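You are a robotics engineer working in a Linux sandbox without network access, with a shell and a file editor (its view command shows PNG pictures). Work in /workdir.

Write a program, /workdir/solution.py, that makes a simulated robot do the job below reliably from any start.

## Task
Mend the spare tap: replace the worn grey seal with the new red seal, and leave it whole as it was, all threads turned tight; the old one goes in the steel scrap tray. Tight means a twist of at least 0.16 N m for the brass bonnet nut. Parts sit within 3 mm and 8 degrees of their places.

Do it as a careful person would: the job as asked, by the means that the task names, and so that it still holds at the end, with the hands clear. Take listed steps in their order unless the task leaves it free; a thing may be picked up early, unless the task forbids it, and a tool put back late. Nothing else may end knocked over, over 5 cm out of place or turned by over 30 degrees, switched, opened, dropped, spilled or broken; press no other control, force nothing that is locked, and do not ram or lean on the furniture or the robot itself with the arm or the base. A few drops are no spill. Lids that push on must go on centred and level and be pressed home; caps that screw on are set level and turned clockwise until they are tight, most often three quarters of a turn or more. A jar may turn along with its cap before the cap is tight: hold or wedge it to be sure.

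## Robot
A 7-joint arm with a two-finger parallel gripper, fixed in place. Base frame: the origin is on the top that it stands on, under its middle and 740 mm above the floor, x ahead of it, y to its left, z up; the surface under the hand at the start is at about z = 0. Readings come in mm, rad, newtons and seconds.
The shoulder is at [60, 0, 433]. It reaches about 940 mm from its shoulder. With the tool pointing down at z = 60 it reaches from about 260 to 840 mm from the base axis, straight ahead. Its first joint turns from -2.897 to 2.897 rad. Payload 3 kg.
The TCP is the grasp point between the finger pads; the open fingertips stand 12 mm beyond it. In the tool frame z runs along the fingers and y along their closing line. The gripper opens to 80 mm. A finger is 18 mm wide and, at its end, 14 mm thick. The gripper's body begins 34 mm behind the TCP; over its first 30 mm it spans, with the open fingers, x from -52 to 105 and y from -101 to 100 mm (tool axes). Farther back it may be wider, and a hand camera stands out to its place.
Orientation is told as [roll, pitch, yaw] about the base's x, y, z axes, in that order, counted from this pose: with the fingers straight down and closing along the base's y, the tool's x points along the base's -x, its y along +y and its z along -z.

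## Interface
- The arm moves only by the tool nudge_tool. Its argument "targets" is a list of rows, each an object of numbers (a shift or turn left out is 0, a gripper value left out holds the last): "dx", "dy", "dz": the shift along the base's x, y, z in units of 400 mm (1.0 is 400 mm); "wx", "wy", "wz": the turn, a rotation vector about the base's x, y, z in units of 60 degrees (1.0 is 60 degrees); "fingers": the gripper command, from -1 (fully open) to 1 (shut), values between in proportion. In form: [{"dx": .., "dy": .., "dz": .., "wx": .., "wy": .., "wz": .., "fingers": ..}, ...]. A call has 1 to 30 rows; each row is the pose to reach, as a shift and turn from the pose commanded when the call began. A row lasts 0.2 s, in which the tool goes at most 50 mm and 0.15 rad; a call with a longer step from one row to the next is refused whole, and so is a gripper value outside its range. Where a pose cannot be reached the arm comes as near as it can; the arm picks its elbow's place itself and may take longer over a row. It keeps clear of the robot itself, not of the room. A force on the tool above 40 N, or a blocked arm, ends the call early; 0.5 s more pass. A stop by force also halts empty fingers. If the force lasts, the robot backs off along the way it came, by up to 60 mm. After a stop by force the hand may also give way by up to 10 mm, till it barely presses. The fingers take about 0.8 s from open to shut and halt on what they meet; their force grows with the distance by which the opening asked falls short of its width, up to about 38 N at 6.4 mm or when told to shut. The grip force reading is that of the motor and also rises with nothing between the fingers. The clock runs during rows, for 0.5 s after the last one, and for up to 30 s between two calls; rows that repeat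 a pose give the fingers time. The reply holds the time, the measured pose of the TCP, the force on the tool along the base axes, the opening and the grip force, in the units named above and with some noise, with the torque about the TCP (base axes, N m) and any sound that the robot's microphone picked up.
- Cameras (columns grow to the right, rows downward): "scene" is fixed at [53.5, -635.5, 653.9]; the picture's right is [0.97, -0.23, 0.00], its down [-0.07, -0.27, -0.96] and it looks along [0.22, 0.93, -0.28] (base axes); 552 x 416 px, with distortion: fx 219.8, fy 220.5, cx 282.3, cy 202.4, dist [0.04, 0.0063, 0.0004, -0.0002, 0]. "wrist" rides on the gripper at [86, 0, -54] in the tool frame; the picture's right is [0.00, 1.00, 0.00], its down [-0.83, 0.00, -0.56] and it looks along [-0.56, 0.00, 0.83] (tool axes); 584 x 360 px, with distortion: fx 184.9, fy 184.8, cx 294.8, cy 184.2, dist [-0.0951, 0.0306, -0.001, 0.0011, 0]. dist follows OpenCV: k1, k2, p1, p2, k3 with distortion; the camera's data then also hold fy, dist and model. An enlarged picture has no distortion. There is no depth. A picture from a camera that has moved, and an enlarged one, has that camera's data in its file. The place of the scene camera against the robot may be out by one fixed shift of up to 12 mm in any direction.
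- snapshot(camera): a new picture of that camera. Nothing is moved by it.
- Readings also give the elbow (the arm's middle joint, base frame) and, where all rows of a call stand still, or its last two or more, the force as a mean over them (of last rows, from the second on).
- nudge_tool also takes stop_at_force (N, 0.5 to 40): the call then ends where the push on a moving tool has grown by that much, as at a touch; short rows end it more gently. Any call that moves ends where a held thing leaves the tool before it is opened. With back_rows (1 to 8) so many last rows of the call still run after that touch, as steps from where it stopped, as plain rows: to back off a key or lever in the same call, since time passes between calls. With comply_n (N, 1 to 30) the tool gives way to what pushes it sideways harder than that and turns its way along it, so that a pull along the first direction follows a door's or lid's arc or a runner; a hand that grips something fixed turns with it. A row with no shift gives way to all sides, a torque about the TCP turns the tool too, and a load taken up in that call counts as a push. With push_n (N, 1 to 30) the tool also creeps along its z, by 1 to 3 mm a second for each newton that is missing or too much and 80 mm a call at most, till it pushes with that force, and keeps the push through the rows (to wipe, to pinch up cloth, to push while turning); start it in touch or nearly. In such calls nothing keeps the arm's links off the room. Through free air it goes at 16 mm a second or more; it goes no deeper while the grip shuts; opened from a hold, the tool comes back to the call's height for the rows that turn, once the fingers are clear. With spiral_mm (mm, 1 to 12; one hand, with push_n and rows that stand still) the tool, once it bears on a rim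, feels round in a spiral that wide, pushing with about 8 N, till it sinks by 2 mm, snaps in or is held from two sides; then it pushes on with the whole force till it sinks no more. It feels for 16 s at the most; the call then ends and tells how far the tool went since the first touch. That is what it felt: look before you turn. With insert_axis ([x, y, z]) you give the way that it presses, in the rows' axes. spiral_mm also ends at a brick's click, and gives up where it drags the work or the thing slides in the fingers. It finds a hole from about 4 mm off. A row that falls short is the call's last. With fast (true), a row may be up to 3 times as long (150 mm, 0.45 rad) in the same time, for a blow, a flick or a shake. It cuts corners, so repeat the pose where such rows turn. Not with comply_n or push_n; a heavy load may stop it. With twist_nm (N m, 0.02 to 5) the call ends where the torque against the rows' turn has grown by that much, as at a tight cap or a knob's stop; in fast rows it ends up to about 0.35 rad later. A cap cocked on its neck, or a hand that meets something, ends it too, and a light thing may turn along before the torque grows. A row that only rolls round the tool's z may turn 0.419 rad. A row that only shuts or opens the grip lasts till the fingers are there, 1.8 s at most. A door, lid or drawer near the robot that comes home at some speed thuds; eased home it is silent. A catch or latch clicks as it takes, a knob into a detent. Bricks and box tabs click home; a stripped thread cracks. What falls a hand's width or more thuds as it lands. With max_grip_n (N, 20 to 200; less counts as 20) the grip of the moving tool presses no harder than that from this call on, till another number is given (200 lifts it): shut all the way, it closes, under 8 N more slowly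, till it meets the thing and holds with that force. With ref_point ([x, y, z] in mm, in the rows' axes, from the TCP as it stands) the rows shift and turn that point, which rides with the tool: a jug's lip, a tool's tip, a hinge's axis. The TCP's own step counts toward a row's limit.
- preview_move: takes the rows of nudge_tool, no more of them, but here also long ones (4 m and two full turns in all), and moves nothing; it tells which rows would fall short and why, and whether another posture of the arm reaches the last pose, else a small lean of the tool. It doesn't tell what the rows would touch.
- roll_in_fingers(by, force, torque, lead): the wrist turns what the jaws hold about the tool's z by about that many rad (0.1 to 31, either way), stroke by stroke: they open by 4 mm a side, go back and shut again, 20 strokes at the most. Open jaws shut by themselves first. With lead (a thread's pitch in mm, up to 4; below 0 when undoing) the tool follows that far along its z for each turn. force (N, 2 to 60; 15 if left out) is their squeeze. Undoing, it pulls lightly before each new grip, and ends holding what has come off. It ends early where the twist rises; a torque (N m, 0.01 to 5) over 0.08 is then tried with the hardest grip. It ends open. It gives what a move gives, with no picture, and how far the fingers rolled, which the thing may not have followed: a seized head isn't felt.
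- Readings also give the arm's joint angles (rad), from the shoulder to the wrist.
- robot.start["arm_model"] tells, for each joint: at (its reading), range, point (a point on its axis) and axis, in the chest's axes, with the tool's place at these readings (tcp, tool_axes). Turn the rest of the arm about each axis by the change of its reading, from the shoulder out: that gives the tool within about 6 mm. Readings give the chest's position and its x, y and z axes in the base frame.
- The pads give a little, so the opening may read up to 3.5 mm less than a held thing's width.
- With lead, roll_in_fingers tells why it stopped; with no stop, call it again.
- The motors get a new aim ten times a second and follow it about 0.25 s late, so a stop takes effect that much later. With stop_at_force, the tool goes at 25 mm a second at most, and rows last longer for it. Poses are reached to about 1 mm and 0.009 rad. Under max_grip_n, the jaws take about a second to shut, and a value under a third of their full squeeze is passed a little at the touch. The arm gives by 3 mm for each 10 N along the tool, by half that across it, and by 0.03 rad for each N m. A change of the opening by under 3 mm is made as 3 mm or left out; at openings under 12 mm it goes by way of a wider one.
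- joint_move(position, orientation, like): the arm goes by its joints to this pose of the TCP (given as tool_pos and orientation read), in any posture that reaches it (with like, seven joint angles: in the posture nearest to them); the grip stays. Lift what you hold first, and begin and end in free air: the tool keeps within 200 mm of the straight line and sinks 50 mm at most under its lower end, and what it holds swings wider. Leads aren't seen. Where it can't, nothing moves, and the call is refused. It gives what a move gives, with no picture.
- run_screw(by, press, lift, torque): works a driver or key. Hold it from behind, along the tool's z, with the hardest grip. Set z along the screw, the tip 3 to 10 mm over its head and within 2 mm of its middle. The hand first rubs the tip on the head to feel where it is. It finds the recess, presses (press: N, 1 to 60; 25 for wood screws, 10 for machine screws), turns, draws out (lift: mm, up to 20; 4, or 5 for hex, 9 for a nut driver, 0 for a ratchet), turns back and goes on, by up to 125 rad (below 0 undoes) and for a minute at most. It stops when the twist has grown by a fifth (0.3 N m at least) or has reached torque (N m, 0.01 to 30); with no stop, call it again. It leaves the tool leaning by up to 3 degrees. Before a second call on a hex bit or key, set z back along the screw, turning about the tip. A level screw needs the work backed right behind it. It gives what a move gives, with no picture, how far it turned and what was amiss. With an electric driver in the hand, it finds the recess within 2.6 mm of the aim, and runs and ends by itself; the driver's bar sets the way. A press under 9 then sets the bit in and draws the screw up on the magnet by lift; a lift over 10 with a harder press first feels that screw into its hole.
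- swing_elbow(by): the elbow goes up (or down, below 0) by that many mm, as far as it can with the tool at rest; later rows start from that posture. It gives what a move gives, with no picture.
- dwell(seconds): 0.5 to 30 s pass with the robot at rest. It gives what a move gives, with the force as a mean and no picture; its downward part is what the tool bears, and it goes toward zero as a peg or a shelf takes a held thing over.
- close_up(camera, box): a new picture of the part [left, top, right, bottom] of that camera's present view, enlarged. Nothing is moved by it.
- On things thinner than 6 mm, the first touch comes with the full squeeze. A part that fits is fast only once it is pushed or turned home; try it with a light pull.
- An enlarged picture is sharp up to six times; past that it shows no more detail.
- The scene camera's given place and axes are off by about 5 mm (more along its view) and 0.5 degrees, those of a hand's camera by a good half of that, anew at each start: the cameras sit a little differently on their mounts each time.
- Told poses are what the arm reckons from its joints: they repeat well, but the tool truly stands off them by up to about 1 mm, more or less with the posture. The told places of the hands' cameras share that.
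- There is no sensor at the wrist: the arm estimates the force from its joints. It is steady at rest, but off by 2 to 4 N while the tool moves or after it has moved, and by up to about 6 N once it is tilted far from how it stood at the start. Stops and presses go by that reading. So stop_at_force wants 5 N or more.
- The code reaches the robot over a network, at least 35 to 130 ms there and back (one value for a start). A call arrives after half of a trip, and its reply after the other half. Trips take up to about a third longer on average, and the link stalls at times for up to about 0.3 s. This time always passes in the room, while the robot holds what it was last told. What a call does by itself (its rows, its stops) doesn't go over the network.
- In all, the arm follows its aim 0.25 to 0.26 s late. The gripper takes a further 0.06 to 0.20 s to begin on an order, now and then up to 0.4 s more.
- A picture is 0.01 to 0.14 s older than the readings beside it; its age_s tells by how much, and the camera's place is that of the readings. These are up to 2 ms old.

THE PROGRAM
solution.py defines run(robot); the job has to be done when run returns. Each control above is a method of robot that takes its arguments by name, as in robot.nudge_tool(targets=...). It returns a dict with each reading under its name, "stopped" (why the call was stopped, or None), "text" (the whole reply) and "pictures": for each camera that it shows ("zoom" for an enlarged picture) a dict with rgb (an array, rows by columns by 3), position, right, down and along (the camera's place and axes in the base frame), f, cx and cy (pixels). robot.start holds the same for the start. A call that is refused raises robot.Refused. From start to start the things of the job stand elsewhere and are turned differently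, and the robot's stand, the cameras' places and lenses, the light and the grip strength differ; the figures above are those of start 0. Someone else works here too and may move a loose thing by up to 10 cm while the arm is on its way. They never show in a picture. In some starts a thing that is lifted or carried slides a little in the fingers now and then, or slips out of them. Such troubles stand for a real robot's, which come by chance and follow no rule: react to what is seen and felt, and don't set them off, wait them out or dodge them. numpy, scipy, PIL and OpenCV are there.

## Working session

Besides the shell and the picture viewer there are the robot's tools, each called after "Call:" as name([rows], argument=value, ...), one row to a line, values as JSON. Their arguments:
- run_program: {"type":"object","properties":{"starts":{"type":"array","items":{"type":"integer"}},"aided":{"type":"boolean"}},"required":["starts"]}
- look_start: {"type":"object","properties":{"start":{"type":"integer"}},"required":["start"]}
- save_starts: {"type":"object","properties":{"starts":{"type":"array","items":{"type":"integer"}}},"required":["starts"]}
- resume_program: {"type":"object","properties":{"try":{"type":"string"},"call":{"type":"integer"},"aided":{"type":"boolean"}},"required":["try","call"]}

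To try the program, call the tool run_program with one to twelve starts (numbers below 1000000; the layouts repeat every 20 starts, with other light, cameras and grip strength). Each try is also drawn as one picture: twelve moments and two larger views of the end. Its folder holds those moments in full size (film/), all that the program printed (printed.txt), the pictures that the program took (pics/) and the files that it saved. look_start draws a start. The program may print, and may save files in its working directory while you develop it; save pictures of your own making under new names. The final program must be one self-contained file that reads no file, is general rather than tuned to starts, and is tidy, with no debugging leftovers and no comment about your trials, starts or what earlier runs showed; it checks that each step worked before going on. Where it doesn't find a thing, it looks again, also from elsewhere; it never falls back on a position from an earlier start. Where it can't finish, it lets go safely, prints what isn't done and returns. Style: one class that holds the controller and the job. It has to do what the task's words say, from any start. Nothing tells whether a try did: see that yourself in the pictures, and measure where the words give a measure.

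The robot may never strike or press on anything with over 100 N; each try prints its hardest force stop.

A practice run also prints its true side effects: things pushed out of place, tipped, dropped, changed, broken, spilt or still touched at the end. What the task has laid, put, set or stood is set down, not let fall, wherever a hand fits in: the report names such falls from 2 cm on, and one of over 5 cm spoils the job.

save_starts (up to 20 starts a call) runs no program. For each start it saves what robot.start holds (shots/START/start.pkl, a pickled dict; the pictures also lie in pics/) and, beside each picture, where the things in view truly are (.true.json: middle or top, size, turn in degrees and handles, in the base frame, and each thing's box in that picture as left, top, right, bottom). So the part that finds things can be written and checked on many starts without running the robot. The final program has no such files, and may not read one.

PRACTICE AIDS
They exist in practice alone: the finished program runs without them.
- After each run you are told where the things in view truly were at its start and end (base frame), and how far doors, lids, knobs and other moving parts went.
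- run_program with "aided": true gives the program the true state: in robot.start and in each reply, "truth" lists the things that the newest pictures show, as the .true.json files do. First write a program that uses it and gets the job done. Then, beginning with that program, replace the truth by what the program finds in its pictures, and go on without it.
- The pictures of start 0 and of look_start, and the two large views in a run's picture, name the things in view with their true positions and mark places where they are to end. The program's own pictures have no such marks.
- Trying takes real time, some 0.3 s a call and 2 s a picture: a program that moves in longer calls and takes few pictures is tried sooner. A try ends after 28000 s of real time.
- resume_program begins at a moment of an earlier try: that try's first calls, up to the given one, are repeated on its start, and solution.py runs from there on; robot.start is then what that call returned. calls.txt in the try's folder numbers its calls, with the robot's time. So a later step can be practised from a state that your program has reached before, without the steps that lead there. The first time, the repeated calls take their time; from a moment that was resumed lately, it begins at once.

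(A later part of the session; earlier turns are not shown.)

```bash
cd /workdir && sed -n 1,520p dev/main.py
```

```text
"""Mend the spare tap: strip it, change the seal and build it up again.

Lengths are in mm and angles in rad. Poses are 4 x 4 frames in the base frame.
The hand's frame lies at the TCP, with z up the fingers, y along their closing
line and x pointing away from the wrist camera. A part's frame lies in the
middle of its underside, with x along the spout once the part is on the tap.
"""

from contextlib import suppress
from types import SimpleNamespace

import cv2
import numpy as np
from numpy.linalg import inv, norm
from scipy.ndimage import gaussian_filter1d
from scipy.optimize import least_squares
from scipy.spatial import ConvexHull, cKDTree
from scipy.spatial.transform import Rotation


def frame(position=(0, 0, 0), yaw=0.0, pitch=0.0):
    pose = np.eye(4)
    pose[:3, :3] = Rotation.from_euler("ZY", [yaw, pitch]).as_matrix()
    pose[:3, 3] = position
    return pose


def twisted(pose, shift=(0, 0, 0), turn=(0, 0, 0), pivot=None):
    """The pose turned by a rotation vector about a point, then shifted."""
    pivot = pose[:3, 3] if pivot is None else pivot
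    motion = np.eye(4)
    motion[:3, :3] = Rotation.from_rotvec(turn).as_matrix()
    motion[:3, 3] = shift + pivot - motion[:3, :3] @ pivot
    return motion @ pose


def raised(pose, height):
    return frame((0, 0, height)) @ pose


def backed(hand, z):
    """The hand drawn back along its fingers to a height."""
    return hand @ frame((0, 0, (z - hand[2, 3]) / hand[2, 2]))


def apply(pose, points):
    return np.asarray(points, float) @ pose[:3, :3].T + pose[:3, 3]


def turn_between(first, second):
    return Rotation.from_matrix(second[:3, :3] @ first[:3, :3].T).as_rotvec()


def yaw_of(pose):
    return np.arctan2(pose[1, 0] - pose[0, 1], pose[0, 0] + pose[1, 1])


def tilt_of(pose):
    return np.arccos(np.clip(pose[2, 2], -1, 1))


def wrap(angle):
    return (angle + np.pi) % (2 * np.pi) - np.pi


def best_of(fits):
    """The best among pairs of a pose and its merit."""
    return max(fits, key=lambda found: found[1])


def circle(radius, z, count=48):
    angles = np.linspace(0, 2 * np.pi, count, endpoint=False)
    return np.c_[radius * np.cos(angles), radius * np.sin(angles), np.full(count, z)]


def lattice(xs, ys, zs):
    return np.stack(np.meshgrid(xs, ys, zs, indexing="ij"), -1).reshape(-1, 3).astype(float)


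def solid(colour, points):
    """A convex piece of one colour, given by its corners."""
    planes = np.unique(ConvexHull(points).equations.round(6), axis=0)
    return SimpleNamespace(colour=colour, points=np.asarray(points, float), planes=planes)


def lathed(colour, *profile):
    return solid(colour, np.vstack([circle(radius, z) for radius, z in profile]))


def block(colour, xs, ys, zs):
    return solid(colour, lattice(xs, ys, zs))


def part(seat, rest, grasp, waist, press, pieces, keyed=False, opening=None, squeeze=0):
    """seat, rest: heights of its underside on the tap when home and when only set on.

    grasp, waist: where along its axis it is gripped when it stands and when it has toppled.
    press: the force that puts it home. squeeze: the opening asked for in the grip.
    """
    radius, corners = pieces[0].points[:, 0].max(), np.vstack([piece.points for piece in pieces])
    return SimpleNamespace(
        seat=seat, rest=rest, grasp=grasp, waist=waist, press=press, pieces=pieces, keyed=keyed, squeeze=squeeze,
        radius=radius, opening=opening or 2 * radius + 22, corners=corners, height=corners[:, 2].max())


SEAL_PROFILE = (13.5, 0), (13.9, 0.4), (13.9, 8.4), (13.5, 8.8)
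PARTS = {
    "handle": part(153, 153, 14, 3, 22, [
        lathed("black", (17.8, 0), (17.8, 21.5), (17.1, 23.1), (15.6, 23.7)),
        block("black", (10, 80.2), (-6.1, 6.1), (16.5, 21.7))], keyed=True),
    "shroud": part(67, 68, 70, 55, 30, [lathed("black", (26.3, 0), (26.3, 75.4), (24.7, 79.2), (19, 82.1))]),
    "nut": part(79, 85, 56, 44, 0, [
        lathed("brass", (21.8, 0), (21.8, 62), (21.1, 62.8)),
        lathed("brass", (22.5, 30), (22.5, 57))]),
    "cartridge": part(101, 102, 34, 28, 27, [
        lathed("blue", (13.8, 0), (13.8, 34.9), (12.7, 35.9)),
        lathed("blue", (8.3, 35), (8.3, 39.8)),
        block("brass", (-4.3, 4.3), (-4.3, 4.3), (39.8, 65.2)),
        block("white", (-17.4, -13), (-2.2, 2.2), (1, 22.7))], keyed=True),
    "old seal": part(92, 108, 13, 4, 0, [lathed("grey", *SEAL_PROFILE)], opening=36),
    "new seal": part(92, 108, 13, 4, 0, [lathed("red", *SEAL_PROFILE)], opening=37, squeeze=24.5),
}
TAP_BODY = [
    lathed("black", (26.5, 22), (26.5, 67)),
    solid("black", [(x, y, z + dz) for x, z in ((20, 48), (132, 116)) for y in (-10, 10)
                    for dz in (-12, 12)]),
    lathed("brass", (22.5, 67), (22.5, 79)),
    lathed("brass", (18.5, 79), (18.5, 92)),
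    lathed("brass", (5.5, 92), (5.5, 111)),
    block("brass", (-18, -14.3), (-5, 5), (92, 110)),
]
WOODEN_BLOCK = solid("brass", apply(frame(yaw=-0.35), lattice((-68, 68), (-36, 36), (0, 22))))
LEAFLET = solid("white", [(x, y, z) for x in (-215, 215) for y, z in ((0, 0), (96, 265), (193, 0))])
TRAY = block("grey", (-55, 55), (-45, 45), (0, 22))
STAND = [block("black", (-200, 150), (-130, 210), (0, 100)), block("white", (-60, 160), (-100, 100), (100, 480))]
DOTS = np.array([[-5, -5, 177.5], [-5, 5, 177.5]])
FINGERTIP = 12.5
HAND_CORNERS = np.array([[-10, 0, -FINGERTIP], [10, 0, -FINGERTIP], [-107, 0, 34], [54, 0, 34]])
GRID = 3
LOOKOUT = 350
TIGHT = 0.4
SHOULDER = np.array([60.0, 0.0, 433.0])
WRIST_MIDDLE = -0.785
MAST = 1.8  # further to the left the arm comes near the mast on its stand


class TapRepair:
    """The controller and the job.

    A LookupError means that a part is not where it was thought to be, and leads
    to a search and another attempt. A RuntimeError ends the job.
    """

    def __init__(self, robot):
        self.robot = robot
        self.read(robot.start)
        self.aim = self.hand.copy()
        self.lens = self.view(robot.start["pictures"]["wrist"], on_wrist=False)
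        self.mount = inv(self.hand) @ self.lens.camera
        self.tap = self.tray = self.leaflet = self.table = self.heading = self.keyed_heading = None
        self.places = {}
        self.barred = []
        self.held = self.grip = None
        self.nut_undone = False

    # ------------------------------------------------------------------ moving

    def read(self, reply):
        self.reply = reply
        self.stopped = reply.get("stopped") or ""
        self.hand = np.eye(4)
        self.hand[:3, :3] = Rotation.from_euler("xyz", reply["orientation"]).as_matrix()
        self.hand[:3, 3] = reply["tool_pos"]
        return reply

    def moved(self, reply, goal):
        """Takes in the reply to a move and keeps track of the commanded pose."""
        self.read(reply)
        self.aim = self.hand.copy()
        if goal is not None and "out of reach" in reply["text"]:
            self.stopped = self.stopped or "out of reach"
            self.barred.append(goal)
        if goal is not None and not self.stopped:
            kept = abs(goal[:3, 3] - self.hand[:3, 3]) < 1.3
            self.aim[:3, 3] = np.where(kept, goal[:3, 3], self.hand[:3, 3])
            if norm(turn_between(goal, self.hand)) < 0.02:
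                self.aim[:3, :3] = goal[:3, :3]
        if self.held and ("left the tool" in self.stopped
                          or reply["width"] < 2 * PARTS[self.held].radius - 9):
            raise LookupError(f"the {self.held} slipped")

    def nudge(self, poses, opening=None, **options):
        rows = []
        for pose in poses:
            step = np.r_[(pose[:3, 3] - self.aim[:3, 3]) / 400, turn_between(self.aim, pose) * 3 / np.pi]
            rows.append(dict(zip(("dx", "dy", "dz", "wx", "wy", "wz"), step.tolist())))
            if opening is not None:
                rows[-1]["fingers"] = float(np.clip(1 - opening / 40, -1, 1))
        self.moved(self.robot.nudge_tool(targets=rows, **options), poses[-1])

    def slide(self, goal, step=30, turn=None, **options):
        """Goes straight to a pose; False if something stopped the hand on the way."""
        shift = goal[:3, 3] - self.aim[:3, 3]
        turn = turn_between(self.aim, goal) if turn is None else turn
        count = int(max(norm(shift) / step, norm(turn) / 0.1)) + 1
        poses = [twisted(self.aim, shift * k / count, turn * k / count) for k in range(1, count + 1)]
        for first in range(0, count, 25):
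            self.nudge(poses[first:first + 25], **options)
            if self.stopped or norm(self.hand[:3, 3] - poses[first:first + 25][-1][:3, 3]) > 15:
                return False
        return True

    def go(self, goal, **options):
        """Goes straight to a pose through free air."""
        for _ in range(2):
            if not self.slide(goal, **options):
                raise LookupError("the hand was held up on its way")
            if norm(self.aim[:3, 3] - goal[:3, 3]) < 0.1:
                return

    def rise(self, height):
        self.go(raised(self.aim, height), step=15)

    def back_off(self, z):
        """Draws the hand back along its fingers to a height; from a low slant it goes straight up and rights itself."""
        if self.aim[2, 2] < 0.85 and self.aim[2, 3] < 130:
            self.slide(self.aim @ frame((0, 0, 35)), step=6)
            inwards = np.r_[SHOULDER[:2] - self.aim[:2, 3], 0]
            self.slide(twisted(self.aim, 15 * inwards / norm(inwards) + [0, 0, 140 - self.aim[2, 3]]), step=12)
            self.go(self.upright(self.aim[:3, 3], yaw_of(self.aim)))
        if z > self.aim[2, 3] + 1:
            self.slide(backed(self.aim, z), step=15)

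    def fingers(self, opening):
        self.nudge([self.aim], opening)

    def lower(self, goal, beyond=3.0):
        """Comes down on a pose at which contact is expected, and stops at the touch."""
        if self.aim[2, 3] > goal[2, 3] + 3 and not self.slide(raised(goal, 2.5), step=2.5, stop_at_force=8):
            return
        self.slide(raised(goal, -beyond), step=0.6, stop_at_force=6)

    def push(self, home, least):
        """Presses down till the hand stands at this height with this force; gives way sideways and rocks what sticks."""
        for _ in range(45):
            before, force = self.hand[2, 3], np.array(self.reply["wrist_force"])
            step = np.r_[0.1 * (force[:2] - np.clip(force[:2], -1, 1)), -1.0 if before < home + 4 else -2.0]
            self.nudge([twisted(self.aim, step * k / 4) for k in range(1, 5)])
            if not self.stopped and self.hand[2, 3] > max(home + 4, before - 0.6) and force[2] > 8:
                self.nudge([twisted(self.aim, shift) for shift in circle(1.5, 0, 8)] + [self.aim])
            height, force = self.hand[2, 3], self.reply["wrist_force"][2]
            if self.stopped or force > 34 or "snap" in self.reply["text"] or height < home - 4 or (
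                    height < home + 2 and force > least):
                break
        return self.hand[2, 3] < home + 2

    def ease_off(self):
        """Takes the load off the hand."""
        for _ in range(8):
            load = self.reply["wrist_force"][2]
            if load < 4 and not self.stopped:
                return
            self.nudge([raised(self.aim, max(0.3 * load, 1) * k / 6) for k in range(1, 7)])

    def roll(self, by, **options):
        self.moved(self.robot.roll_in_fingers(by=by, lead=float(np.copysign(2, by)), force=30, **options), None)
        return self.stopped

    def turn_to(self, goal, last_joint):
        """Goes straight to a pose, turning the way round that the wrist can go from this angle."""
        way = last_joint - self.posture(goal)[6]
        way += wrap(yaw_of(goal) - yaw_of(self.aim) - way)
        self.slide(goal, turn=np.array([0, 0, way]))
        self.go(goal)

    def turn_back(self):
        """Brings the hand over the tap back to its working heading."""
        self.turn_to(self.upright([*self.tap[:2, 3], self.hand[2, 3]], self.heading), self.reply["joint angles"][6])

    @staticmethod
    def bearing(position):
        """Azimuth and distance from the arm's first axis."""
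        x, y = np.asarray(position)[:2] - SHOULDER[:2]
        return np.arctan2(y, x), np.hypot(x, y)

    @staticmethod
    def at_bearing(azimuth, distance, z):
        return np.r_[SHOULDER[:2] + distance * np.array([np.cos(azimuth), np.sin(azimuth)]), z]

    def wrist_swing(self, position, heading):
        """How far the last joint stands from the middle of its range."""
        return wrap(self.bearing(position)[0] - heading - WRIST_MIDDLE)

    def posture(self, hand):
        """Joint angles for a pose with the whole arm in one upright plane, or None."""
        upper_arm, forearm, hand_length, hand_offset = 326.6, 392.8, 207.0, 88.0
        azimuth, distance = self.bearing(hand[:3, 3])
        lean = np.arctan2(hand[0, 2] * np.cos(azimuth) + hand[1, 2] * np.sin(azimuth), hand[2, 2])
        out = distance + hand_length * np.sin(lean) - hand_offset * np.cos(lean)
        up = hand[2, 3] - SHOULDER[2] + hand_length * np.cos(lean) + hand_offset * np.sin(lean)
        span = np.hypot(out, up)
        if not 225 < span < 708:
            return None
        elbow = np.pi + 0.467 - np.arccos((upper_arm**2 + forearm**2 - span**2) / (2 * upper_arm * forearm))
        shoulder = np.arctan2(out, up) - 0.255 - np.arccos(
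            (upper_arm**2 + span**2 - forearm**2) / (2 * upper_arm * span))
        wrist = np.pi - shoulder - elbow + lean
        if wrist < -0.52 or abs(shoulder) > 1.68:
            return None
        swing = self.wrist_swing(hand[:3, 3], yaw_of(hand))
        return [azimuth, shoulder, 0.0, elbow, 0.0, wrist, WRIST_MIDDLE + swing]

    def upright(self, position, heading):
        """The pose nearest to fingers down that the arm can take at a place."""
        azimuth = self.bearing(position)[0]
        across = np.array([-np.sin(azimuth), np.cos(azimuth), 0])
        for lean in sorted(np.arange(-8, 15) * 0.05, key=abs):
            hand = twisted(frame(position, heading), turn=across * lean)
            if self.posture(hand):
                return hand
        raise RuntimeError("a place is out of the arm's reach")

    def jump(self, goal):
        """Goes to a nearby pose by the joints, which keeps the elbow up."""
        angles = Rotation.from_matrix(goal[:3, :3]).as_euler("xyz")
        try:
            self.moved(self.robot.joint_move(
                position=goal[:3, 3].tolist(), orientation=angles.tolist(),
                like=[float(angle) for angle in self.posture(goal)]), goal)
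        except self.robot.Refused:
            self.moved(self.robot.swing_elbow(by=300), None)
            self.turn_to(goal, WRIST_MIDDLE + self.wrist_swing(self.aim[:3, 3], yaw_of(self.aim)))
        if self.stopped:
            raise LookupError("the arm was held up on its way")

    def travel(self, goal, opening=None):
        """Goes up as far as needed, across and down to a pose in free air."""
        swivel = abs(self.reply["joint angles"][2])
        self.back_off(self.aim[2, 3] + (swivel > 0.3) * min(40 * swivel**2, 55))
        if swivel > 0.3:
            azimuth, distance = self.bearing(self.aim[:3, 3])
            azimuth = min(azimuth, MAST) if self.aim[2, 3] > LOOKOUT else azimuth
            self.jump(self.upright(self.at_bearing(azimuth, distance, self.aim[2, 3]), yaw_of(self.aim)))
        legs = int(norm(goal[:2, 3] - self.aim[:2, 3]) / 160) + 1
        obstacles, width = self.obstacles(), max(self.reply["width"], opening or 0)
        lowest = max(self.aim[2, 3], goal[2, 3])
        for z in np.arange(lowest, max(lowest + 1, 400), 8):
            start, end = backed(self.aim, z), backed(goal, z)
            ends = [[*self.bearing(pose[:3, 3]), self.wrist_swing(pose[:3, 3], yaw_of(pose))] for pose in (start, end)]
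            path = [self.upright(self.at_bearing(azimuth, distance, z), azimuth - swing - WRIST_MIDDLE)
                    for azimuth, distance, swing in np.linspace(*ends, 16 * legs + 1)]
            if all(self.clearance(obstacles, pose, width, self.held) > 11 for pose in path):
                break
        if z > self.aim[2, 3] + 1:
            self.go(start, step=12 if self.held else 30)
        for pose in path[16::16]:
            self.jump(pose)
        if not np.allclose(self.aim, end, atol=0.02):
            self.go(end)
        if opening is not None or z > goal[2, 3] + 0.1:
            self.go(goal, step=8, opening=opening)

    # ----------------------------------------------------------- keeping clear

    def on_tap(self, name):
        place = self.places.get(name)
        return place is not None and place[2, 3] > 50 and norm(place[:2, 3] - self.tap[:2, 3]) < 15

    def stands(self, name):
        return tilt_of(self.places[name]) < 0.25

    def obstacles(self, without=()):
        """Points on the tops of all that stands on the table."""
        points = [lattice(np.linspace(-200, 150, 24), np.linspace(-130, 210, 24), [100]),
                  circle(95, 480) + [SHOULDER[0], 0, 0]]
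        if self.tap is not None:
            spout = np.linspace([30, 0, 68], [135, 0, 128], 10)
            points += [apply(self.tap, np.vstack([
                circle(27, 79, 16), circle(16, 111, 12), spout + [0, 10, 0], spout - [0, 10, 0],
                apply(frame(yaw=-0.35), lattice(np.linspace(-68, 68, 12), np.linspace(-36, 36, 7), [22]))]))]
        if self.leaflet is not None:
            heights = np.linspace(0, 265, 16)
            points += [apply(self.leaflet, lattice(np.linspace(-215, 215, 30), [depth], [height]))
                       for height in heights for depth in (height * 0.364, 193 - height * 0.364)]
        if self.tray is not None and "tray" not in without:
            points += [apply(self.tray, lattice(np.linspace(-55, 55, 10), np.linspace(-45, 45, 8), [22]))]
        for name, place in self.places.items():
            if name not in without:
                for piece in PARTS[name].pieces:
                    corners = piece.points[::4] if len(piece.points) > 8 else piece.points
                    middle = piece.points.mean(0)
                    points += [apply(place, corners), apply(place, (corners + middle) / 2)]
        return np.vstack(points)

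    def clearance(self, obstacles, hand, width, carried=None):
        """Distance between the hand, with what it carries, and the obstacles."""
        x, y, z = apply(inv(hand), obstacles).T
        boxes = [(-10, 10, width / 2 + 15, -FINGERTIP), (-14, 14, width / 2 + 28, 8),
                 (-14, 14, width / 2 + 50, 20), (-36, 36, 102, 34), (-107, 54, 26, 34)]
        if carried:
            grip = self.grip if carried == self.held else frame((0, 0, -PARTS[carried].grasp))
            corners = apply(grip, PARTS[carried].corners)
            boxes.append((corners[:, 0].min(), corners[:, 0].max(), abs(corners[:, 1]).max(), corners[:, 2].min()))
        nearest = np.inf
        for back, front, side, bottom in boxes:
            gaps = np.array([np.maximum(back - x, x - front), abs(y) - side, bottom - z])
            nearest = min(nearest, (norm(np.maximum(gaps, 0), axis=0) + np.minimum(gaps.max(0), 0)).min())
        return nearest

    def hands(self, position, headings, pitches=((0, 0),)):
        """The poses that the wrist allows at a place, each with its cost; headings and pitches come with theirs."""
        for heading, cost in headings:
            swing = abs(self.wrist_swing(position, heading))
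            if swing < 2.72:
                hand = self.upright(position, heading)
                for pitch, extra in pitches:
                    leaning = hand @ frame(pitch=pitch)
                    if not pitch or self.posture(leaning) and self.posture(leaning @ frame((0, 0, 80))):
                        yield cost + extra + 8 * max(0, swing - 1.8), leaning

    def roomiest(self, hands, width, without=(), carried=None):
        """Cost, clearance and pose of the best among poses of the hand."""
        obstacles, best = self.obstacles(without), (np.inf, -np.inf, None)
        for cost, hand in sorted(hands, key=lambda entry: entry[0]):
            if cost - 30 > best[0]:
                break
            if any(norm(pose[:3, 3] - hand[:3, 3]) < 130 and norm(turn_between(pose, hand)) < 0.14
                   for pose in self.barred):
                continue
            room = self.clearance(obstacles, hand, width, carried)
            cost += 200 * (room < 3) - min(room, 30)
            if cost < best[0]:
                best = cost, room, hand
        return best

    def openness(self, spot, obstacles):
        """How far a place on the table is from all that is tall."""
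        return norm(obstacles[obstacles[:, 2] > 50, :2] - spot[:2], axis=1).min()

    def free_spots(self):
        """Places on the bare table near the tap and out of the way, each with its cost."""
        spots = apply(self.tap, np.vstack([circle(radius, 0, 36) for radius in range(115, 320, 25)]))
        obstacles = self.obstacles()
        for spot, margin in zip(spots, self.table_margin(spots)):
            azimuth, distance = self.bearing(spot)
            if 330 < distance < 690 and azimuth < MAST and margin > 70:
                cost = 0.3 * norm(spot - self.tap[:3, 3]) + 0.7 * max(0, abs(distance - 480) - 100)
                cost += max(0, 220 - margin) + max(0, 170 - self.openness(spot, obstacles))
                cost += max(0, 150 - norm(spot - self.tray[:3, 3]))
                cost += sum(max(0, (160 if other == "new seal" else 130) - norm(spot - place[:3, 3]))
                            for other, place in self.places.items() if not self.on_tap(other))
                yield cost / 6, spot

    def viewpoint(self, spot):
        """A low pose of the hand from which the camera sees a place on the table, with the tap behind it."""
        def hidden(hand):
            view = SimpleNamespace(**{**vars(self.lens), "camera": hand @ self.mount, "hand": hand})
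            return 1 - self.in_sight(view, self.ground(spot, 24, spot[2]), ["tray"]).mean()

        towards = np.arctan2(*(self.tap[:2, 3] - spot[:2])[::-1])
        azimuth, distance = self.bearing(spot)
        azimuth, distance = min(azimuth, MAST + 0.1), np.clip(distance, 290, 740)
        headings = [(towards + turn, 5 * abs(turn)) for turn in np.arange(-3, 3.1, 0.5)]
        hands = [(cost + z / 3 + 150 * hidden(hand), hand) for z in (140, 190, 240, 300)
                 for cost, hand in self.hands(self.at_bearing(azimuth, distance, z), headings)]
        return self.roomiest(hands, 80, carried=self.held)[2]

    # ------------------------------------------------------------------ seeing

    def view(self, picture, on_wrist=True):
        """A picture with its camera, whose frame has x to the right, y down and z along the view."""
        camera = frame(picture["position"])
        camera[:3, :3] = np.transpose([picture["right"], picture["down"], picture["along"]])
        return SimpleNamespace(
            rgb=picture["rgb"], camera=self.hand @ self.mount if on_wrist else camera, hand=self.hand,
            focal=np.array([picture["f"], picture.get("fy", picture["f"])], float),
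            middle=np.array([picture["cx"], picture["cy"]], float),
            distortion=picture.get("dist"), width=self.reply["width"], maps={})

    @staticmethod
    def moved_to(view, camera):
        return SimpleNamespace(**{**vars(view), "camera": camera})

    def snapshot(self, camera="wrist"):
        return self.view(self.robot.snapshot(camera=camera)["pictures"][camera], camera == "wrist")

    def close_up(self, points):
        """An enlarged picture from the wrist that takes in these points."""
        size = np.array(self.lens.rgb.shape[1::-1], float)
        pixels = self.project(self.moved_to(self.lens, self.hand @ self.mount), points)
        low, high = np.clip([pixels.min(0), pixels.max(0)], 0, size)
        span = size * np.clip(((high - low) / size).max(), 1 / 6, 1)
        corner = np.clip((low + high - span) / 2, 0, size - span)
        reply = self.robot.close_up(camera="wrist", box=[int(v) for v in (*corner, *(corner + span))])
        return self.view(reply["pictures"]["zoom"])

    @staticmethod
    def scale_at(view, point):
        """Pixels per mm at a point."""
        return view.focal[0] / max(apply(inv(view.camera), point)[2], 20)

    @staticmethod
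    def project(view, points):
        local = (np.asarray(points, float) - view.camera[:3, 3]) @ view.camera[:3, :3]
        depth = np.maximum(local[..., 2], 1.0)
        x, y = local[..., 0] / depth, local[..., 1] / depth
        if view.distortion is not None:
            k1, k2, p1, p2, k3 = view.distortion
            square = np.minimum(x * x + y * y, 9)
            radial = 1 + square * (k1 + square * (k2 + square * k3))
            x, y = (x * radial + 2 * p1 * x * y + p2 * (square + 2 * x * x),
                    y * radial + 2 * p2 * x * y + p1 * (square + 2 * y * y))
        return np.stack([x, y], -1) * view.focal + view.middle

    @staticmethod
    def sample(image, pixels, outside=None):
        pixels = pixels.astype(np.float32)
        border = cv2.BORDER_REPLICATE if outside is None else cv2.BORDER_CONSTANT
        return cv2.remap(image, pixels[..., 0], pixels[..., 1], cv2.INTER_LINEAR,
                         borderMode=border, borderValue=(outside or 0,) * 4)
```

```bash
cd /workdir && sed -n 520,1088p dev/main.py
```

```text
                         borderMode=border, borderValue=(outside or 0,) * 4)

    @staticmethod
    def likeness(view, colour):
        """A map that is high where the picture has this colour."""
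        if colour not in view.maps:
            red, green, blue = cv2.split(cv2.GaussianBlur(view.rgb.astype(np.float32), (0, 0), 1.0))
            total = red + green + blue + 30
            dark = -0.4 * np.log(np.maximum(np.maximum(red, green), blue) + 20)
            yellow = 0.7 * (red + green - 2 * blue) / total
            view.maps.update(black=dark, brass=yellow, grey=dark - 0.6 * yellow, red=(red - green) / total,
                             blue=(blue - red) / total, white=(red - blue) / total)
        return view.maps[colour]

    def outline(self, view, pieces, pose, others):
        """For each piece its colour, visible points of its outline and their normals in the picture."""
        for piece in pieces:
            pixels = self.project(view, apply(pose, piece.points))
            ring = ConvexHull(pixels, qhull_options="QJ").vertices
            sides = pixels[np.roll(ring, -1)] - pixels[ring]
            lengths = norm(sides, axis=1) + 1e-9
            run = np.r_[0, np.cumsum(lengths)]
            stations = np.arange(0.5, run[-1], max(4, run[-1] / 200))
            side = np.searchsorted(run, stations) - 1
            share = ((stations - run[side]) / lengths[side])[:, None]
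            points = piece.points[ring[side]] * (1 - share) + piece.points[np.roll(ring, -1)[side]] * share
            normals = sides[side][:, ::-1] * [1, -1] / lengths[side, None]
            visible = np.ones(len(points), bool)
            backed = np.zeros(len(points), bool)
            for other, place in [(p, pose) for p in pieces if p is not piece] + others:
                eye = apply(inv(place), view.camera[:3, 3])
                slope = (apply(inv(place) @ pose, points) - eye) @ other.planes[:, :3].T
                crossing = (0.6 - other.planes[:, 3] - other.planes[:, :3] @ eye) / np.where(slope == 0, 1e-9, slope)
                enters = np.where(slope < 0, crossing, -9).max(1)
                hit = enters < np.where(slope >= 0, crossing, 9).min(1)
                visible &= ~(hit & ((enters < 1) | (other.colour == piece.colour)))
                backed |= hit & (other.colour == "blue")
            if piece.colour == "white":
                visible &= backed
            inside = self.project(view, apply(pose, points))
            visible &= ((inside > 4) & (inside < np.array(view.rgb.shape[1::-1]) - 5)).all(1)
            if visible.any():
                yield piece.colour, points[visible], normals[visible]

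    def edges(self, view, pieces, pose, others, reach):
        """Outline points, their normals, the nearest edges of the right colour and how clear these are."""
        steps = np.arange(-reach - 3, reach + 4)
        found = []
        for colour, points, normals in self.outline(view, pieces, pose, others):
            points = apply(pose, points)
            pixels = self.project(view, points)
            profiles = self.sample(self.likeness(view, colour), pixels[:, None] + normals[:, None] * steps[:, None])
            fall = -gaussian_filter1d(profiles, 1.3, axis=1, order=1)
            merit = np.minimum(fall, 0.04 + 0.1 * fall) * np.exp(-0.5 * (steps / reach) ** 2)
            best = merit[:, 1:-1].argmax(1) + 1
            before, peak, after = (fall[np.arange(len(best)), best + k] for k in (-1, 0, 1))
            offset = steps[best] + np.clip(0.5 * (before - after) / np.minimum(before - 2 * peak + after, -1e-9), -1, 1)
            found.append((points, normals, pixels + normals * offset[:, None], np.clip(peak / 0.01 - 0.5, 0, 1)))
        return [np.concatenate(column) for column in zip(*found)]

    def shape(self, name):
        """A part's pieces; a seal in the hand is squeezed to the width of the opening."""
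        spec = PARTS[name]
        if name != self.held or not name.endswith("seal"):
            return spec.pieces
        squeeze = inv(self.grip) @ np.diag([1, min(1, self.reply["width"] / 2 / spec.radius), 1, 1]) @ self.grip
        return [solid(piece.colour, apply(squeeze, piece.points)) for piece in spec.pieces]

    def fit(self, view, name, pose, freedom, reaches=(5, 3, 2, 1.2, 0.8, 0.8)):
        """Moves a part's model onto its edges in a picture.

        freedom lists the shifts (0 to 2) and turns (3 to 5) allowed, along the hand's axes.
        Gives the pose and the share of the outline that lies on an edge.
        """
        pieces = self.shape(name)
        others = [(piece, self.tap) for piece in TAP_BODY] + [(STAND[0], frame())] + self.gripper_solids(view)
        others += [(piece, place) for other, place in self.places.items()
                   if other != name for piece in PARTS[other].pieces
                   if not self.on_tap(other) or PARTS[other].seat < PARTS[name].seat and other != "cartridge"]
        axes = view.hand[:3, :3] if name == self.held else frame(yaw=yaw_of(view.hand))[:3, :3]
        modes = np.kron(np.diag([1, 1 / 30]), axes.T)[list(freedom)]
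        for reach in reaches:
            centre = apply(pose, pieces[0].points.mean(0))
            scale, pivot = self.scale_at(view, centre), view.hand[:3, 3] if name == self.held else centre
            found = self.edges(view, pieces, pose, others, max(2, int(reach * scale)))
            if not found or len(found[0]) < 12:
                return pose, 0.0
            points, normals, targets, clarity = found
            pixels = self.project(view, points)
            misses = ((targets - pixels) * normals).sum(1) / scale
            slopes = np.stack([
                ((self.project(view, points + 0.1 * (mode[:3] + np.cross(mode[3:], points - pivot))) - pixels)
                 * normals).sum(1) / (0.1 * scale) for mode in modes], 1)
            change = np.zeros(len(modes))
            for spread in (1, 0.6, 0.4, 0.3, 0.25):
                weights = clarity / (1 + ((misses - slopes @ change) / (spread * reach)) ** 2) ** 2
                change = np.linalg.solve((slopes.T * weights) @ slopes + 0.05 * np.eye(len(modes)),
                                         (slopes.T * weights) @ misses)
            motion = change @ modes
            pose = twisted(pose, motion[:3], motion[3:], pivot)
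        return pose, float(np.mean((abs(misses - slopes @ change) < max(0.6, 1 / scale)) & (clarity > 0.3)))

    def close_up_of(self, name, pose, margin=8):
        corners = apply(pose, PARTS[name].corners)
        return self.close_up(np.vstack([corners + margin * way for way in (*np.eye(3), *-np.eye(3))]))

    def fit_on_tap(self, view, name, guess):
        """Fits a part on the tap's axis, or askew where that agrees clearly better with the picture."""
        turn = (5,) * PARTS[name].keyed
        pose, match = self.fit(view, name, guess, (2,) + turn)
        askew = guess
        for freedom in (0, 1, 2) + turn, (0, 1, 2, 3, 4) + turn:
            if match < 0.85:
                askew, better = self.fit(view, name, askew, freedom)
                offset = norm(askew[:2, 3] - self.tap[:2, 3])
                if better > match and offset < 2.5 and tilt_of(askew) < 0.12:
                    match = better
                elif better > max(match + 0.1, 0.7) and offset < 14:
                    pose, match = askew, better
        return pose, match

    def fit_on_table(self, view, name, guess):
        """Fits a part that rests in a known way; gives its model more play where it has toppled."""
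        spec = PARTS[name]
        freedom = (0, 1) + (5,) * (spec.keyed or not self.stands(name))
        pose, match = self.fit(view, name, guess, freedom)
        if name in ("nut", "shroud") and match > 0.4 and self.wrong_way_round(view, name, pose):
            pose = pose @ frame((0, 0, spec.height), pitch=np.pi)
            pose, match = self.fit(view, name, self.settled(name, pose), freedom)
        if match < 0.85 and tilt_of(pose) > 0.25:
            loose, better = self.fit(view, name, pose, range(6))
            if better > match and abs(self.over_floor(name, loose)) < 5 and norm(turn_between(pose, loose)) < 0.6:
                pose, match = loose, better
        return pose, match

    def wrong_way_round(self, view, name, pose):
        """Whether a cap shows its wide mouth where the pose has its top, or its top where the pose has its mouth."""
        spec, eye = PARTS[name], apply(inv(pose), view.camera[:3, 3])
        z = spec.height * (eye[2] > spec.height / 2)
        if abs(eye[2] - z) < 0.3 * norm(eye - [0, 0, z]):
            return False
        shifts = lattice(range(-4, 5), range(-4, 5), [0])[:, None]

        def darker(inner, outer):
            rings = [self.sample(self.likeness(view, "black"), self.project(view, apply(pose, circle(r, z, 24) + shifts)))
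                     for r in (inner, outer)]
            return np.percentile(rings[0] - rings[1], 30, axis=1).max()

        mouth = darker(spec.radius - 6, spec.radius - 1.2) > 0.12 and darker(4.5, 10.5) < 0.07
        return mouth == (z > 0)

    def measure(self, name):
        """Looks closely at a resting part and puts its place right."""
        guess = self.places[name]
        view = self.close_up_of(name, guess)
        self.places[name], match = (self.fit_on_tap if self.on_tap(name) else self.fit_on_table)(view, name, guess)
        if match < 0.6:
            raise LookupError(f"the {name} is not where it was")
        if name == "cartridge" and self.stands(name) and not self.on_tap(name):
            self.places[name] = self.rib_to_the_back(view, self.places[name])

    def rib_to_the_back(self, view, pose):
        """The cartridge's pose turned by quarters, which its square stem leaves open, to agree with its white rib."""
        turned = [pose @ frame(yaw=quarter * np.pi / 2) for quarter in range(4)]
        contrasts = []
        for pose in turned:
            x, y, _ = apply(inv(pose), view.camera[:3, 3])
            stripes = np.array([[[-13.8 * np.cos(turn), 13.8 * np.sin(turn), z] for z in range(4, 18, 2)]
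                                for turn in (0, -0.55, 0.55)])
            rib, *sides = self.sample(self.likeness(view, "white"), self.project(view, apply(pose, stripes))).mean(1)
            contrasts.append(rib - min(sides) if -x > 0.7 * abs(y) else np.nan)
        self.contrasts = contrasts
        if np.nanmax(contrasts) > 0.1:
            return turned[np.nanargmax(contrasts)]
        return turned[0 if np.isnan(contrasts[0]) else 1]

    def look_in_hand(self):
        """Measures how the held part sits between the fingers."""
        name, guess = self.held, self.hand @ self.grip
        view = self.close_up_of(name, guess)
        turn = (5,) * (name == "handle")
        pose, match = self.fit(view, name, guess, (0, 1) + turn)
        if match < 0.8 or norm(pose[:3, 3] - guess[:3, 3]) > 1.5:
            slid = self.fit(view, name, guess, (1, 2, 4) + turn, reaches=(9, 5, 3, 2, 1.2, 0.8, 0.8))
            likely = best_of([(pose, match), slid])
            loose = self.fit(view, name, likely[0], (0, 1, 2, 4) + turn)
            pose, match = loose if loose[1] > likely[1] + 0.05 else likely
        if PARTS[name].keyed or tilt_of(self.grip) > 0.5:
            turned, better = self.fit(view, name, pose, range(6) if tilt_of(self.grip) > 0.5 else (0, 1, 5))
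            if better > match + 0.04:
                pose, match = turned, better
        if match < 0.6:
            raise LookupError(f"the {name} is not in the hand")
        self.grip = inv(view.hand) @ pose

    def in_picture(self, view, points):
        pixels = self.project(view, points)
        ahead = apply(inv(view.camera), points)[..., 2] > 0.3 * norm(points - view.camera[:3, 3], axis=-1)
        return ahead & ((pixels > 1) & (pixels < np.array(view.rgb.shape[1::-1]) - 2)).all(-1)

    def solids(self, without=()):
        """All that is known to stand on the table, as pieces with their poses."""
        things = [("stand", STAND, frame()), ("tap", TAP_BODY + [WOODEN_BLOCK], self.tap),
                  ("leaflet", [LEAFLET], self.leaflet), ("tray", [TRAY], self.tray)]
        things += [(name, PARTS[name].pieces, place) for name, place in self.places.items()]
        return [(piece, pose) for name, pieces, pose in things if pose is not None and name not in without
                for piece in pieces]

    @staticmethod
    def gripper_solids(view):
        fingers = [solid("black", [(x, side * (view.width / 2 + y), z) for x in (-9, 9)
                                   for y, z in ((0, -FINGERTIP), (14, -FINGERTIP), (0, 14), (22, 14))])
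                   for side in (-1, 1)]
        links = [block("grey", (-14, 14), side * np.array([view.width / 2 + 8, 100]), (12, 34)) for side in (-1, 1)]
        return [(piece, view.hand) for piece in fingers + links + [block("grey", (-22, 22), (-100, 100), (33.5, 50))]]

    @staticmethod
    def ground(centre, reach, z):
        """A level square grid of points."""
        steps = np.arange(-reach, reach + 1, GRID)
        return lattice(centre[0] + steps, centre[1] + steps, [z]).reshape(len(steps), len(steps), 3)

    def in_sight(self, view, grid, without=()):
        """Which points of a level grid the picture shows with nothing known in front of them."""
        eye, corner = view.camera[:3, 3], grid[0, 0]
        hidden = np.zeros(grid.shape[:2], np.uint8)
        held = [(piece, view.hand @ self.grip) for piece in PARTS[self.held].pieces] if self.held else []
        for piece, pose in self.solids(without) + self.gripper_solids(view) + held:
            rays = apply(pose, piece.points) - eye
            shadow = eye + rays * (corner[2] - eye[2]) / np.minimum(rays[:, 2:], -10)
            cv2.fillConvexPoly(hidden, cv2.convexHull(((shadow - corner)[:, 1::-1] / GRID).astype(np.int32)), 1)
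        return self.in_picture(view, grid) & (cv2.dilate(hidden, np.ones((5, 5))) == 0)

    def find_leaflet(self, views):
        """Leans a sheet of the leaflet's size so that it takes in most of the print that the pictures show."""
        across, along = np.meshgrid(np.linspace(-1.7, 1.7, 110), np.linspace(-1.0, 0.25, 42))
        local = np.c_[across.ravel(), along.ravel(), np.ones(across.size)]
        eyes, rays, inks = [], [], []
        for view in views:
            eye, ray = view.camera[:3, 3], local @ view.camera[:3, :3].T
            darkness = self.likeness(view, "black")
            marks = cv2.morphologyEx(darkness, cv2.MORPH_TOPHAT, np.ones((15, 15))) > 0.09
            ink = self.sample(cv2.blur(cv2.dilate(marks.astype(np.float32), np.ones((7, 7))), (7, 7)),
                              self.project(view, eye + 100 * ray)[None])[0]
            table = eye - ray * eye[2] / np.minimum(ray[:, 2:], -0.01)
            keep = self.in_picture(view, eye + 100 * ray) & (norm(table - self.tap[:3, 3], axis=1) > 90)
            eyes.append(np.tile(eye, (keep.sum(), 1))), rays.append(ray[keep]), inks.append(ink[keep] - 0.25)
< truncated lines 248-297 >
... mean over the pictures that show each point; NaN where none does."""
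        total = count = 0
        for view in views:
            seen = self.in_sight(view, grid, without)
            likeness = self.sample(self.likeness(view, colour), self.project(view, grid))
            total += seen * cv2.morphologyEx(likeness, operation, np.ones((size, size)))
            count += seen
        return np.where(count > 0, total / np.maximum(count, 1), np.nan).astype(np.float32)

    def spot_tray(self, views, centre, reach):
        """The tray's pose from its rim, or None."""
        grid, patch = self.ground(centre, reach, 20), self.ground((0, 0), 90, 0)
        edges = self.from_above(views, grid, "black", cv2.MORPH_GRADIENT, 3, ["tray"])
        edges = np.nan_to_num(np.minimum(edges / 0.15, 1), nan=0.2)
        on_table = self.table_margin(grid) > 40
        best = 0.25, None
        for yaw in np.arange(0, np.pi, 0.1):
            outside = (abs(apply(frame(yaw=-yaw), patch))[..., :2] - [55, 45]).max(-1)
            rim, clear = (outside > -7) & (outside < 0), (outside > 10) & (outside < 22) | (outside < -24)
            match = on_table * cv2.filter2D(edges, -1, rim / rim.sum() - clear / clear.sum())
            if match.max() > best[0]:
                best = match.max(), frame([*grid.reshape(-1, 3)[match.argmax(), :2], 0], yaw)
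        self.amount = best[0]
        return best[1]

    def spot_colour(self, name, views, centre, reach):
        """Up to three places where the pictures show an unexplained patch of a part's colour, the clearest first."""
        spec = PARTS[name]
        grid = self.ground(centre, reach, min(spec.height / 2, 15))
        patches = self.from_above(views, grid, spec.pieces[0].colour, cv2.MORPH_TOPHAT, int(spec.radius + 5), [name, "tray"])
        patches = cv2.GaussianBlur(np.nan_to_num(patches), (0, 0), 0.5 * spec.radius / GRID) * (self.table_margin(grid) > 5)
        spots = []
        while len(spots) < 3 and patches.max() > 0.04:
            spots.append(grid.reshape(-1, 3)[patches.argmax()]); self.amounts = getattr(self, 'amounts', []) + [patches.max()]
            patches[norm(grid - spots[-1], axis=-1) < 50] = 0
        return spots

    def floor_at(self, spot):
        for piece, pose, z in ((TRAY, self.tray, 4), (WOODEN_BLOCK, self.tap, 22)):
            if (piece.planes @ [*apply(inv(pose), [*spot[:2], 10]), 1] < 0).all():
                return z
        return 0

    def over_floor(self, name, pose):
        """How high a part's lowest point is over what it would rest on."""
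        return apply(pose, PARTS[name].corners)[:, 2].min() - self.floor_at(apply(pose, [0, 0, PARTS[name].height / 2]))

    def settled(self, name, pose):
        """The pose put right for a part that stands nearly upright on a level top."""
        if tilt_of(pose) > 0.15:
            return pose
        pose = frame(pose[:3, 3], yaw_of(pose))
        return raised(pose, -self.over_floor(name, pose))

    @staticmethod
    def ways_to_lie(name):
        """The poses in which a part can come to rest on a level top at z = 0."""
        spec = PARTS[name]
        rolls = {"handle": [(90, -9), (-90, 9), (180, 0)], "cartridge": [(90, 0), (90, 45)],
                 "shroud": [(90, 0), (180, 0)], "nut": [(90, 0), (180, 0)]}.get(name, [(90, 0)])
        for roll, spin in [(0, 0)] + rolls:
            pose = twisted(frame(yaw=np.radians(spin)), turn=(np.radians(roll), 0, 0))
            lying = abs(roll) == 90
            pose = raised(pose, -apply(pose, spec.pieces[0].points)[:, 2].min())
            for yaw in np.linspace(0, 2 * np.pi, 16 if lying or spec.keyed else 1, endpoint=False):
                yield frame(yaw=yaw) @ pose

    def recognise(self, name, spot):
        """Looks closely at a place and gives the pose in which the part lies there, or None."""
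        spec = PARTS[name]
        colour, reach = spec.pieces[0].colour, 25 + np.ptp(spec.corners, axis=0).max()
        self.travel(self.viewpoint(spot))
        view = self.close_up(np.vstack([spot + circle(0.8 * reach, z) for z in (0, spec.height / 2)]))
        grid = self.ground(spot, reach, spot[2])
        patch = np.nan_to_num(self.from_above([view], grid, colour, cv2.MORPH_TOPHAT, int(spec.radius + 12), [name, "tray"]))
        patch = cv2.GaussianBlur(patch, (0, 0), 1)
        peak = (patch - 0.002 * norm(grid - spot, axis=-1)).argmax()
        labels = cv2.connectedComponents((patch > 0.55 * patch.flat[peak]).astype(np.uint8))[1]
        eye = view.camera[:3, 3]
        ray = grid[labels == labels.flat[peak]].mean(0) - eye
        fits = []
        for pose in self.ways_to_lie(name):
            middle = apply(pose, spec.pieces[0].points.mean(0) + [10 * (name == "handle"), 0, 0])
            pose = twisted(pose, eye + ray * (middle[2] + self.floor_at(spot) - eye[2]) / ray[2] - middle)
            fits.append(self.fit(view, name, pose, (0, 1, 5), reaches=(10, 7, 5, 3, 2, 1.2, 0.8)))
        fits = sorted(fits, key=lambda found: -found[1])[:8]
        for freedom in (0, 1, 2, 5), range(6):
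            for pose, _ in fits[:8] if best_of(fits)[1] < 0.9 else []:
                refined = self.fit(view, name, pose, freedom)
                if abs(self.over_floor(name, refined[0])) < 4:
                    fits.append(refined)
        pose, match = best_of(fits)
        self.amount = match
        return self.settled(name, pose) if match > 0.63 else None

    def tap_evidence(self, view, spots):
        """For each spot, how much the picture shows a black column of the tap's size on a wooden block there."""
        away = spots - view.camera[:3, 3] * [1, 1, 0]
        away /= norm(away, axis=-1, keepdims=True) + 1e-6
        side = np.cross(away, [0, 0, 1])

        def read(colour, *offsets):
            points = [spots + a * away + b * side + [0, 0, z] for a, b, z in offsets]
            return np.sort([self.sample(self.likeness(view, colour), self.project(view, p)) for p in points], 0)

        column = read("black", (-14, 0, 35), (0, -13, 70), (0, 13, 70), (0, -13, 130), (0, 13, 130), (0, 0, 166))
        around = read("black", (0, -43, 75), (0, 43, 75), (0, -43, 135), (0, 43, 135), (35, 0, 195), (-55, 0, 10))
        wood = read("brass", *[(36 * np.cos(a), 36 * np.sin(a), 20) for a in np.linspace(1.4, 4.9, 7)])[-3]
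        table = read("brass", *[(105 * np.cos(a), 105 * np.sin(a), 0) for a in np.linspace(1.4, 4.9, 7)])[3]
        evidence = np.clip((column[:2].mean(0) - around[-3:].mean(0)) / 0.25, -0.4, 1)
        evidence += np.clip((wood - table) / 0.08, 0, 1) * np.clip(evidence, 0, 1)
        return evidence * self.in_picture(view, spots) * self.in_picture(view, spots + [0, 0, 170])

    def find_dots(self, view, centre, leeway):
        """Pixels of the blue and the red dot on the handle, or None."""
        red, green, blue = cv2.split(cv2.GaussianBlur(view.rgb.astype(np.float32), (0, 0), 1.0))
        scale = self.scale_at(view, centre)
        radius = 2.2 * scale
        rows, columns = np.indices(red.shape)
        around = self.project(view, centre)
        dots = []
        for tint in (blue - red, red - green):
            blobs = cv2.GaussianBlur(tint, (0, 0), 0.6 * radius) - cv2.GaussianBlur(tint, (0, 0), 1.8 * radius)
            blobs[np.hypot(columns - around[0], rows - around[1]) > leeway * scale] = 0
            row, column = np.unravel_index(blobs.argmax(), blobs.shape)
            distance = np.hypot(columns - column, rows - row) / radius
            ground = np.median(tint[(distance > 1.5) & (distance < 2.2)])
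            contrast = np.median(tint[distance < 0.4]) - ground
            if contrast < 6:
                return None
            weights = (np.clip((tint - ground) / contrast, 0.25, 0.75) - 0.25) * (distance < 1.5)
            dots.append([(weights * columns).sum() / weights.sum(), (weights * rows).sum() / weights.sum()])
            around, leeway = dots[0], 13
        return np.array(dots)

    def calibrate(self, sightings):
        """Finds the tap's pose and the error of the camera's mount from the dots as seen from all sides."""
        if len(sightings) < 6:
            raise RuntimeError("the tap could not be measured")

        def misses(x):
            dots = apply(frame([x[6], x[7], 0], x[8]), DOTS)
            mount = twisted(self.mount, x[:3], x[3:6] / 200)
            rows = [x[:6] * [0.02, 0.02, 0.02, 0.06, 0.06, 0.06]]
            for view, pixels in sightings:
                view = self.moved_to(view, view.hand @ mount)
                rows.append((self.project(view, dots) - pixels).ravel() / self.scale_at(view, dots[0]))
            return np.concatenate(rows)

        starts = [np.r_[np.zeros(6), self.tap[:2, 3], yaw] for yaw in (0, 2.1, 4.2)]
        best = min((least_squares(misses, x, loss="soft_l1", f_scale=0.3) for x in starts), key=lambda r: r.cost)
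        if np.median(abs(best.fun)) > 0.5:
            raise RuntimeError("the tap could not be measured")
        self.mount = twisted(self.mount, best.x[:3], best.x[3:6] / 200)
        self.tap = frame([best.x[6], best.x[7], 0], best.x[8])

    # ----------------------------------------------------------------- the job

    def look_round(self, centre, count):
        """Pictures from high over a place, towards several sides."""
        azimuth, distance = self.bearing(centre)
        azimuth = min(azimuth, MAST)
        lookout = self.at_bearing(azimuth, np.clip(distance, 330, 680), LOOKOUT)
        first = np.copysign(np.pi - np.pi / count, self.wrist_swing(self.aim[:3, 3], yaw_of(self.aim)))
        for swing in np.linspace(first, -first, count):
            self.travel(self.upright(lookout, azimuth - swing - WRIST_MIDDLE))
            yield self.snapshot()

    def find_tap(self):
        """Goes over the likeliest place of the tap till the dots of its handle show; gives its centre."""
        grid = self.ground(SHOULDER, 750, 0)
        reach = norm(grid[..., :2] - SHOULDER[:2], axis=-1)
        views = [self.view(self.robot.start["pictures"]["scene"], on_wrist=False), self.lens]
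        evidence = -9.0 * ((reach < 250) | (reach > 750))
        for attempt in range(10):
            evidence += sum(self.tap_evidence(view, grid) for view in views)
            spot = grid.reshape(-1, 3)[cv2.GaussianBlur(evidence, (0, 0), 2).argmax()]
            if evidence.max() < 0.8:
                views = list(self.look_round(apply(frame(SHOULDER, 1.1 * (attempt % 3 - 1)), [450, 0, 0]), 3))
            elif attempt == 0 or norm(spot[:2] - self.hand[:2, 3]) > 40:
                views = [next(self.look_round(spot, 4))]
            else:
                top = spot + [0, 0, DOTS[0, 2]]
                view = self.close_up(top + circle(45, 0))
                dots = self.find_dots(view, top, 40)
                if dots is not None:
                    ray = view.camera[:3, :3] @ [*(dots.mean(0) - view.middle) / view.focal, 1]
                    return (view.camera[:3, 3] + ray * (top[2] - view.camera[2, 3]) / ray[2])[:2]
                evidence[norm(grid - spot, axis=-1) < 30] -= 3
                views = list(self.look_round(spot, 3))
        raise RuntimeError("the tap was not found")

    def survey(self):
        """Finds the tap, measures it from all sides and maps what stands round it."""
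        self.fingers(80)
        centre = self.find_tap()
        top = np.r_[centre, DOTS[0, 2]]
        views, sightings = [], []

        def sight_dots():
            view = self.close_up(top + circle(25, 0))
            dots = self.find_dots(view, top, 18)
            if dots is not None:
                sightings.append((view, dots))

        for view in self.look_round(centre, 4):
            views.append(view)
            sight_dots()
        self.tap = frame([*centre, 0])
        self.find_leaflet(views)
        for z, view in zip((255, 205, 255, 205), views[::-1]):
            self.jump(self.upright([*centre, z], yaw_of(view.hand)))
            sight_dots()
        self.calibrate(sightings)
        spout = yaw_of(self.tap)
        self.heading = min(spout, spout + np.pi, key=lambda heading: abs(self.wrist_swing(centre, heading)))
        self.keyed_heading = min(spout + np.linspace(-0.5, 0.5, 11), key=lambda heading: abs(heading - spout) + 3 * max(
            0, abs(self.wrist_swing(centre, heading)) - 2.4))
        self.places = {name: raised(self.tap, spec.seat) for name, spec in PARTS.items() if name != "new seal"}
        views = [self.moved_to(view, view.hand @ self.mount) for view in views]
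        self.map_table(views)
        self.tray = self.spot_tray(views, centre, 420)
        if self.tray is None:
            self.find_tray(self.tap[:3, 3])
        spots = self.spot_colour("new seal", views, centre, 420)
        if spots:
            self.places["new seal"] = frame([*spots[0][:2], 0])
        else:
            self.find_part("new seal", self.tap)

    def search_grounds(self, spot):
        """Where to look for a thing that was last known at a spot: pictures, their centre and their reach."""
        yield list(self.look_round(spot, 2)), spot, 210
        yield list(self.look_round(self.tap[:3, 3], 4)), self.tap[:3, 3], 480
        for side in apply(self.tap, circle(220, 0, 4)):
            if self.table_margin(side[None])[0] > 60:
                yield list(self.look_round(side, 3)), side, 330

    def find_tray(self, spot):
        for views, centre, reach in self.search_grounds(spot):
            self.tray = self.spot_tray(views, centre, reach)
            if self.tray is not None:
                return
        raise RuntimeError("the tray was not found")

    def find_part(self, name, last):
        """Looks for a part on the tap, round its last known pose and all over the table."""
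        spec = PARTS[name]
        self.places.pop(name, None)
        if norm(last[:2, 3] - self.tap[:2, 3]) < 50:
            self.travel(self.upright([*self.tap[:2, 3], spec.rest + spec.height + 62], self.heading_for(name)), 80)
            view = self.close_up_of(name, raised(self.tap, spec.rest), margin=22)
            fits = [self.fit_on_tap(view, name, raised(self.tap, z)) for z in np.arange(spec.seat, spec.rest + 16, 7)]
            pose, match = best_of(fits)
            if match > 0.6:
                self.places[name] = pose
                return
        for views, centre, reach in self.search_grounds(last[:3, 3]):
            for spot in self.spot_colour(name, views, centre, reach):
                pose = self.recognise(name, spot)
                if pose is not None:
                    self.places[name] = pose
                    return
        raise RuntimeError(f"the {name} was not found")

    def find_again(self, name, spot):
        """Looks how a part has come to rest near a spot."""
        del self.places[name]
        self.fingers(80)
        pose = self.recognise(name, np.r_[spot[:2], min(PARTS[name].height / 2, 15)])
        if pose is None:
            self.find_part(name, frame(spot))
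        else:
```

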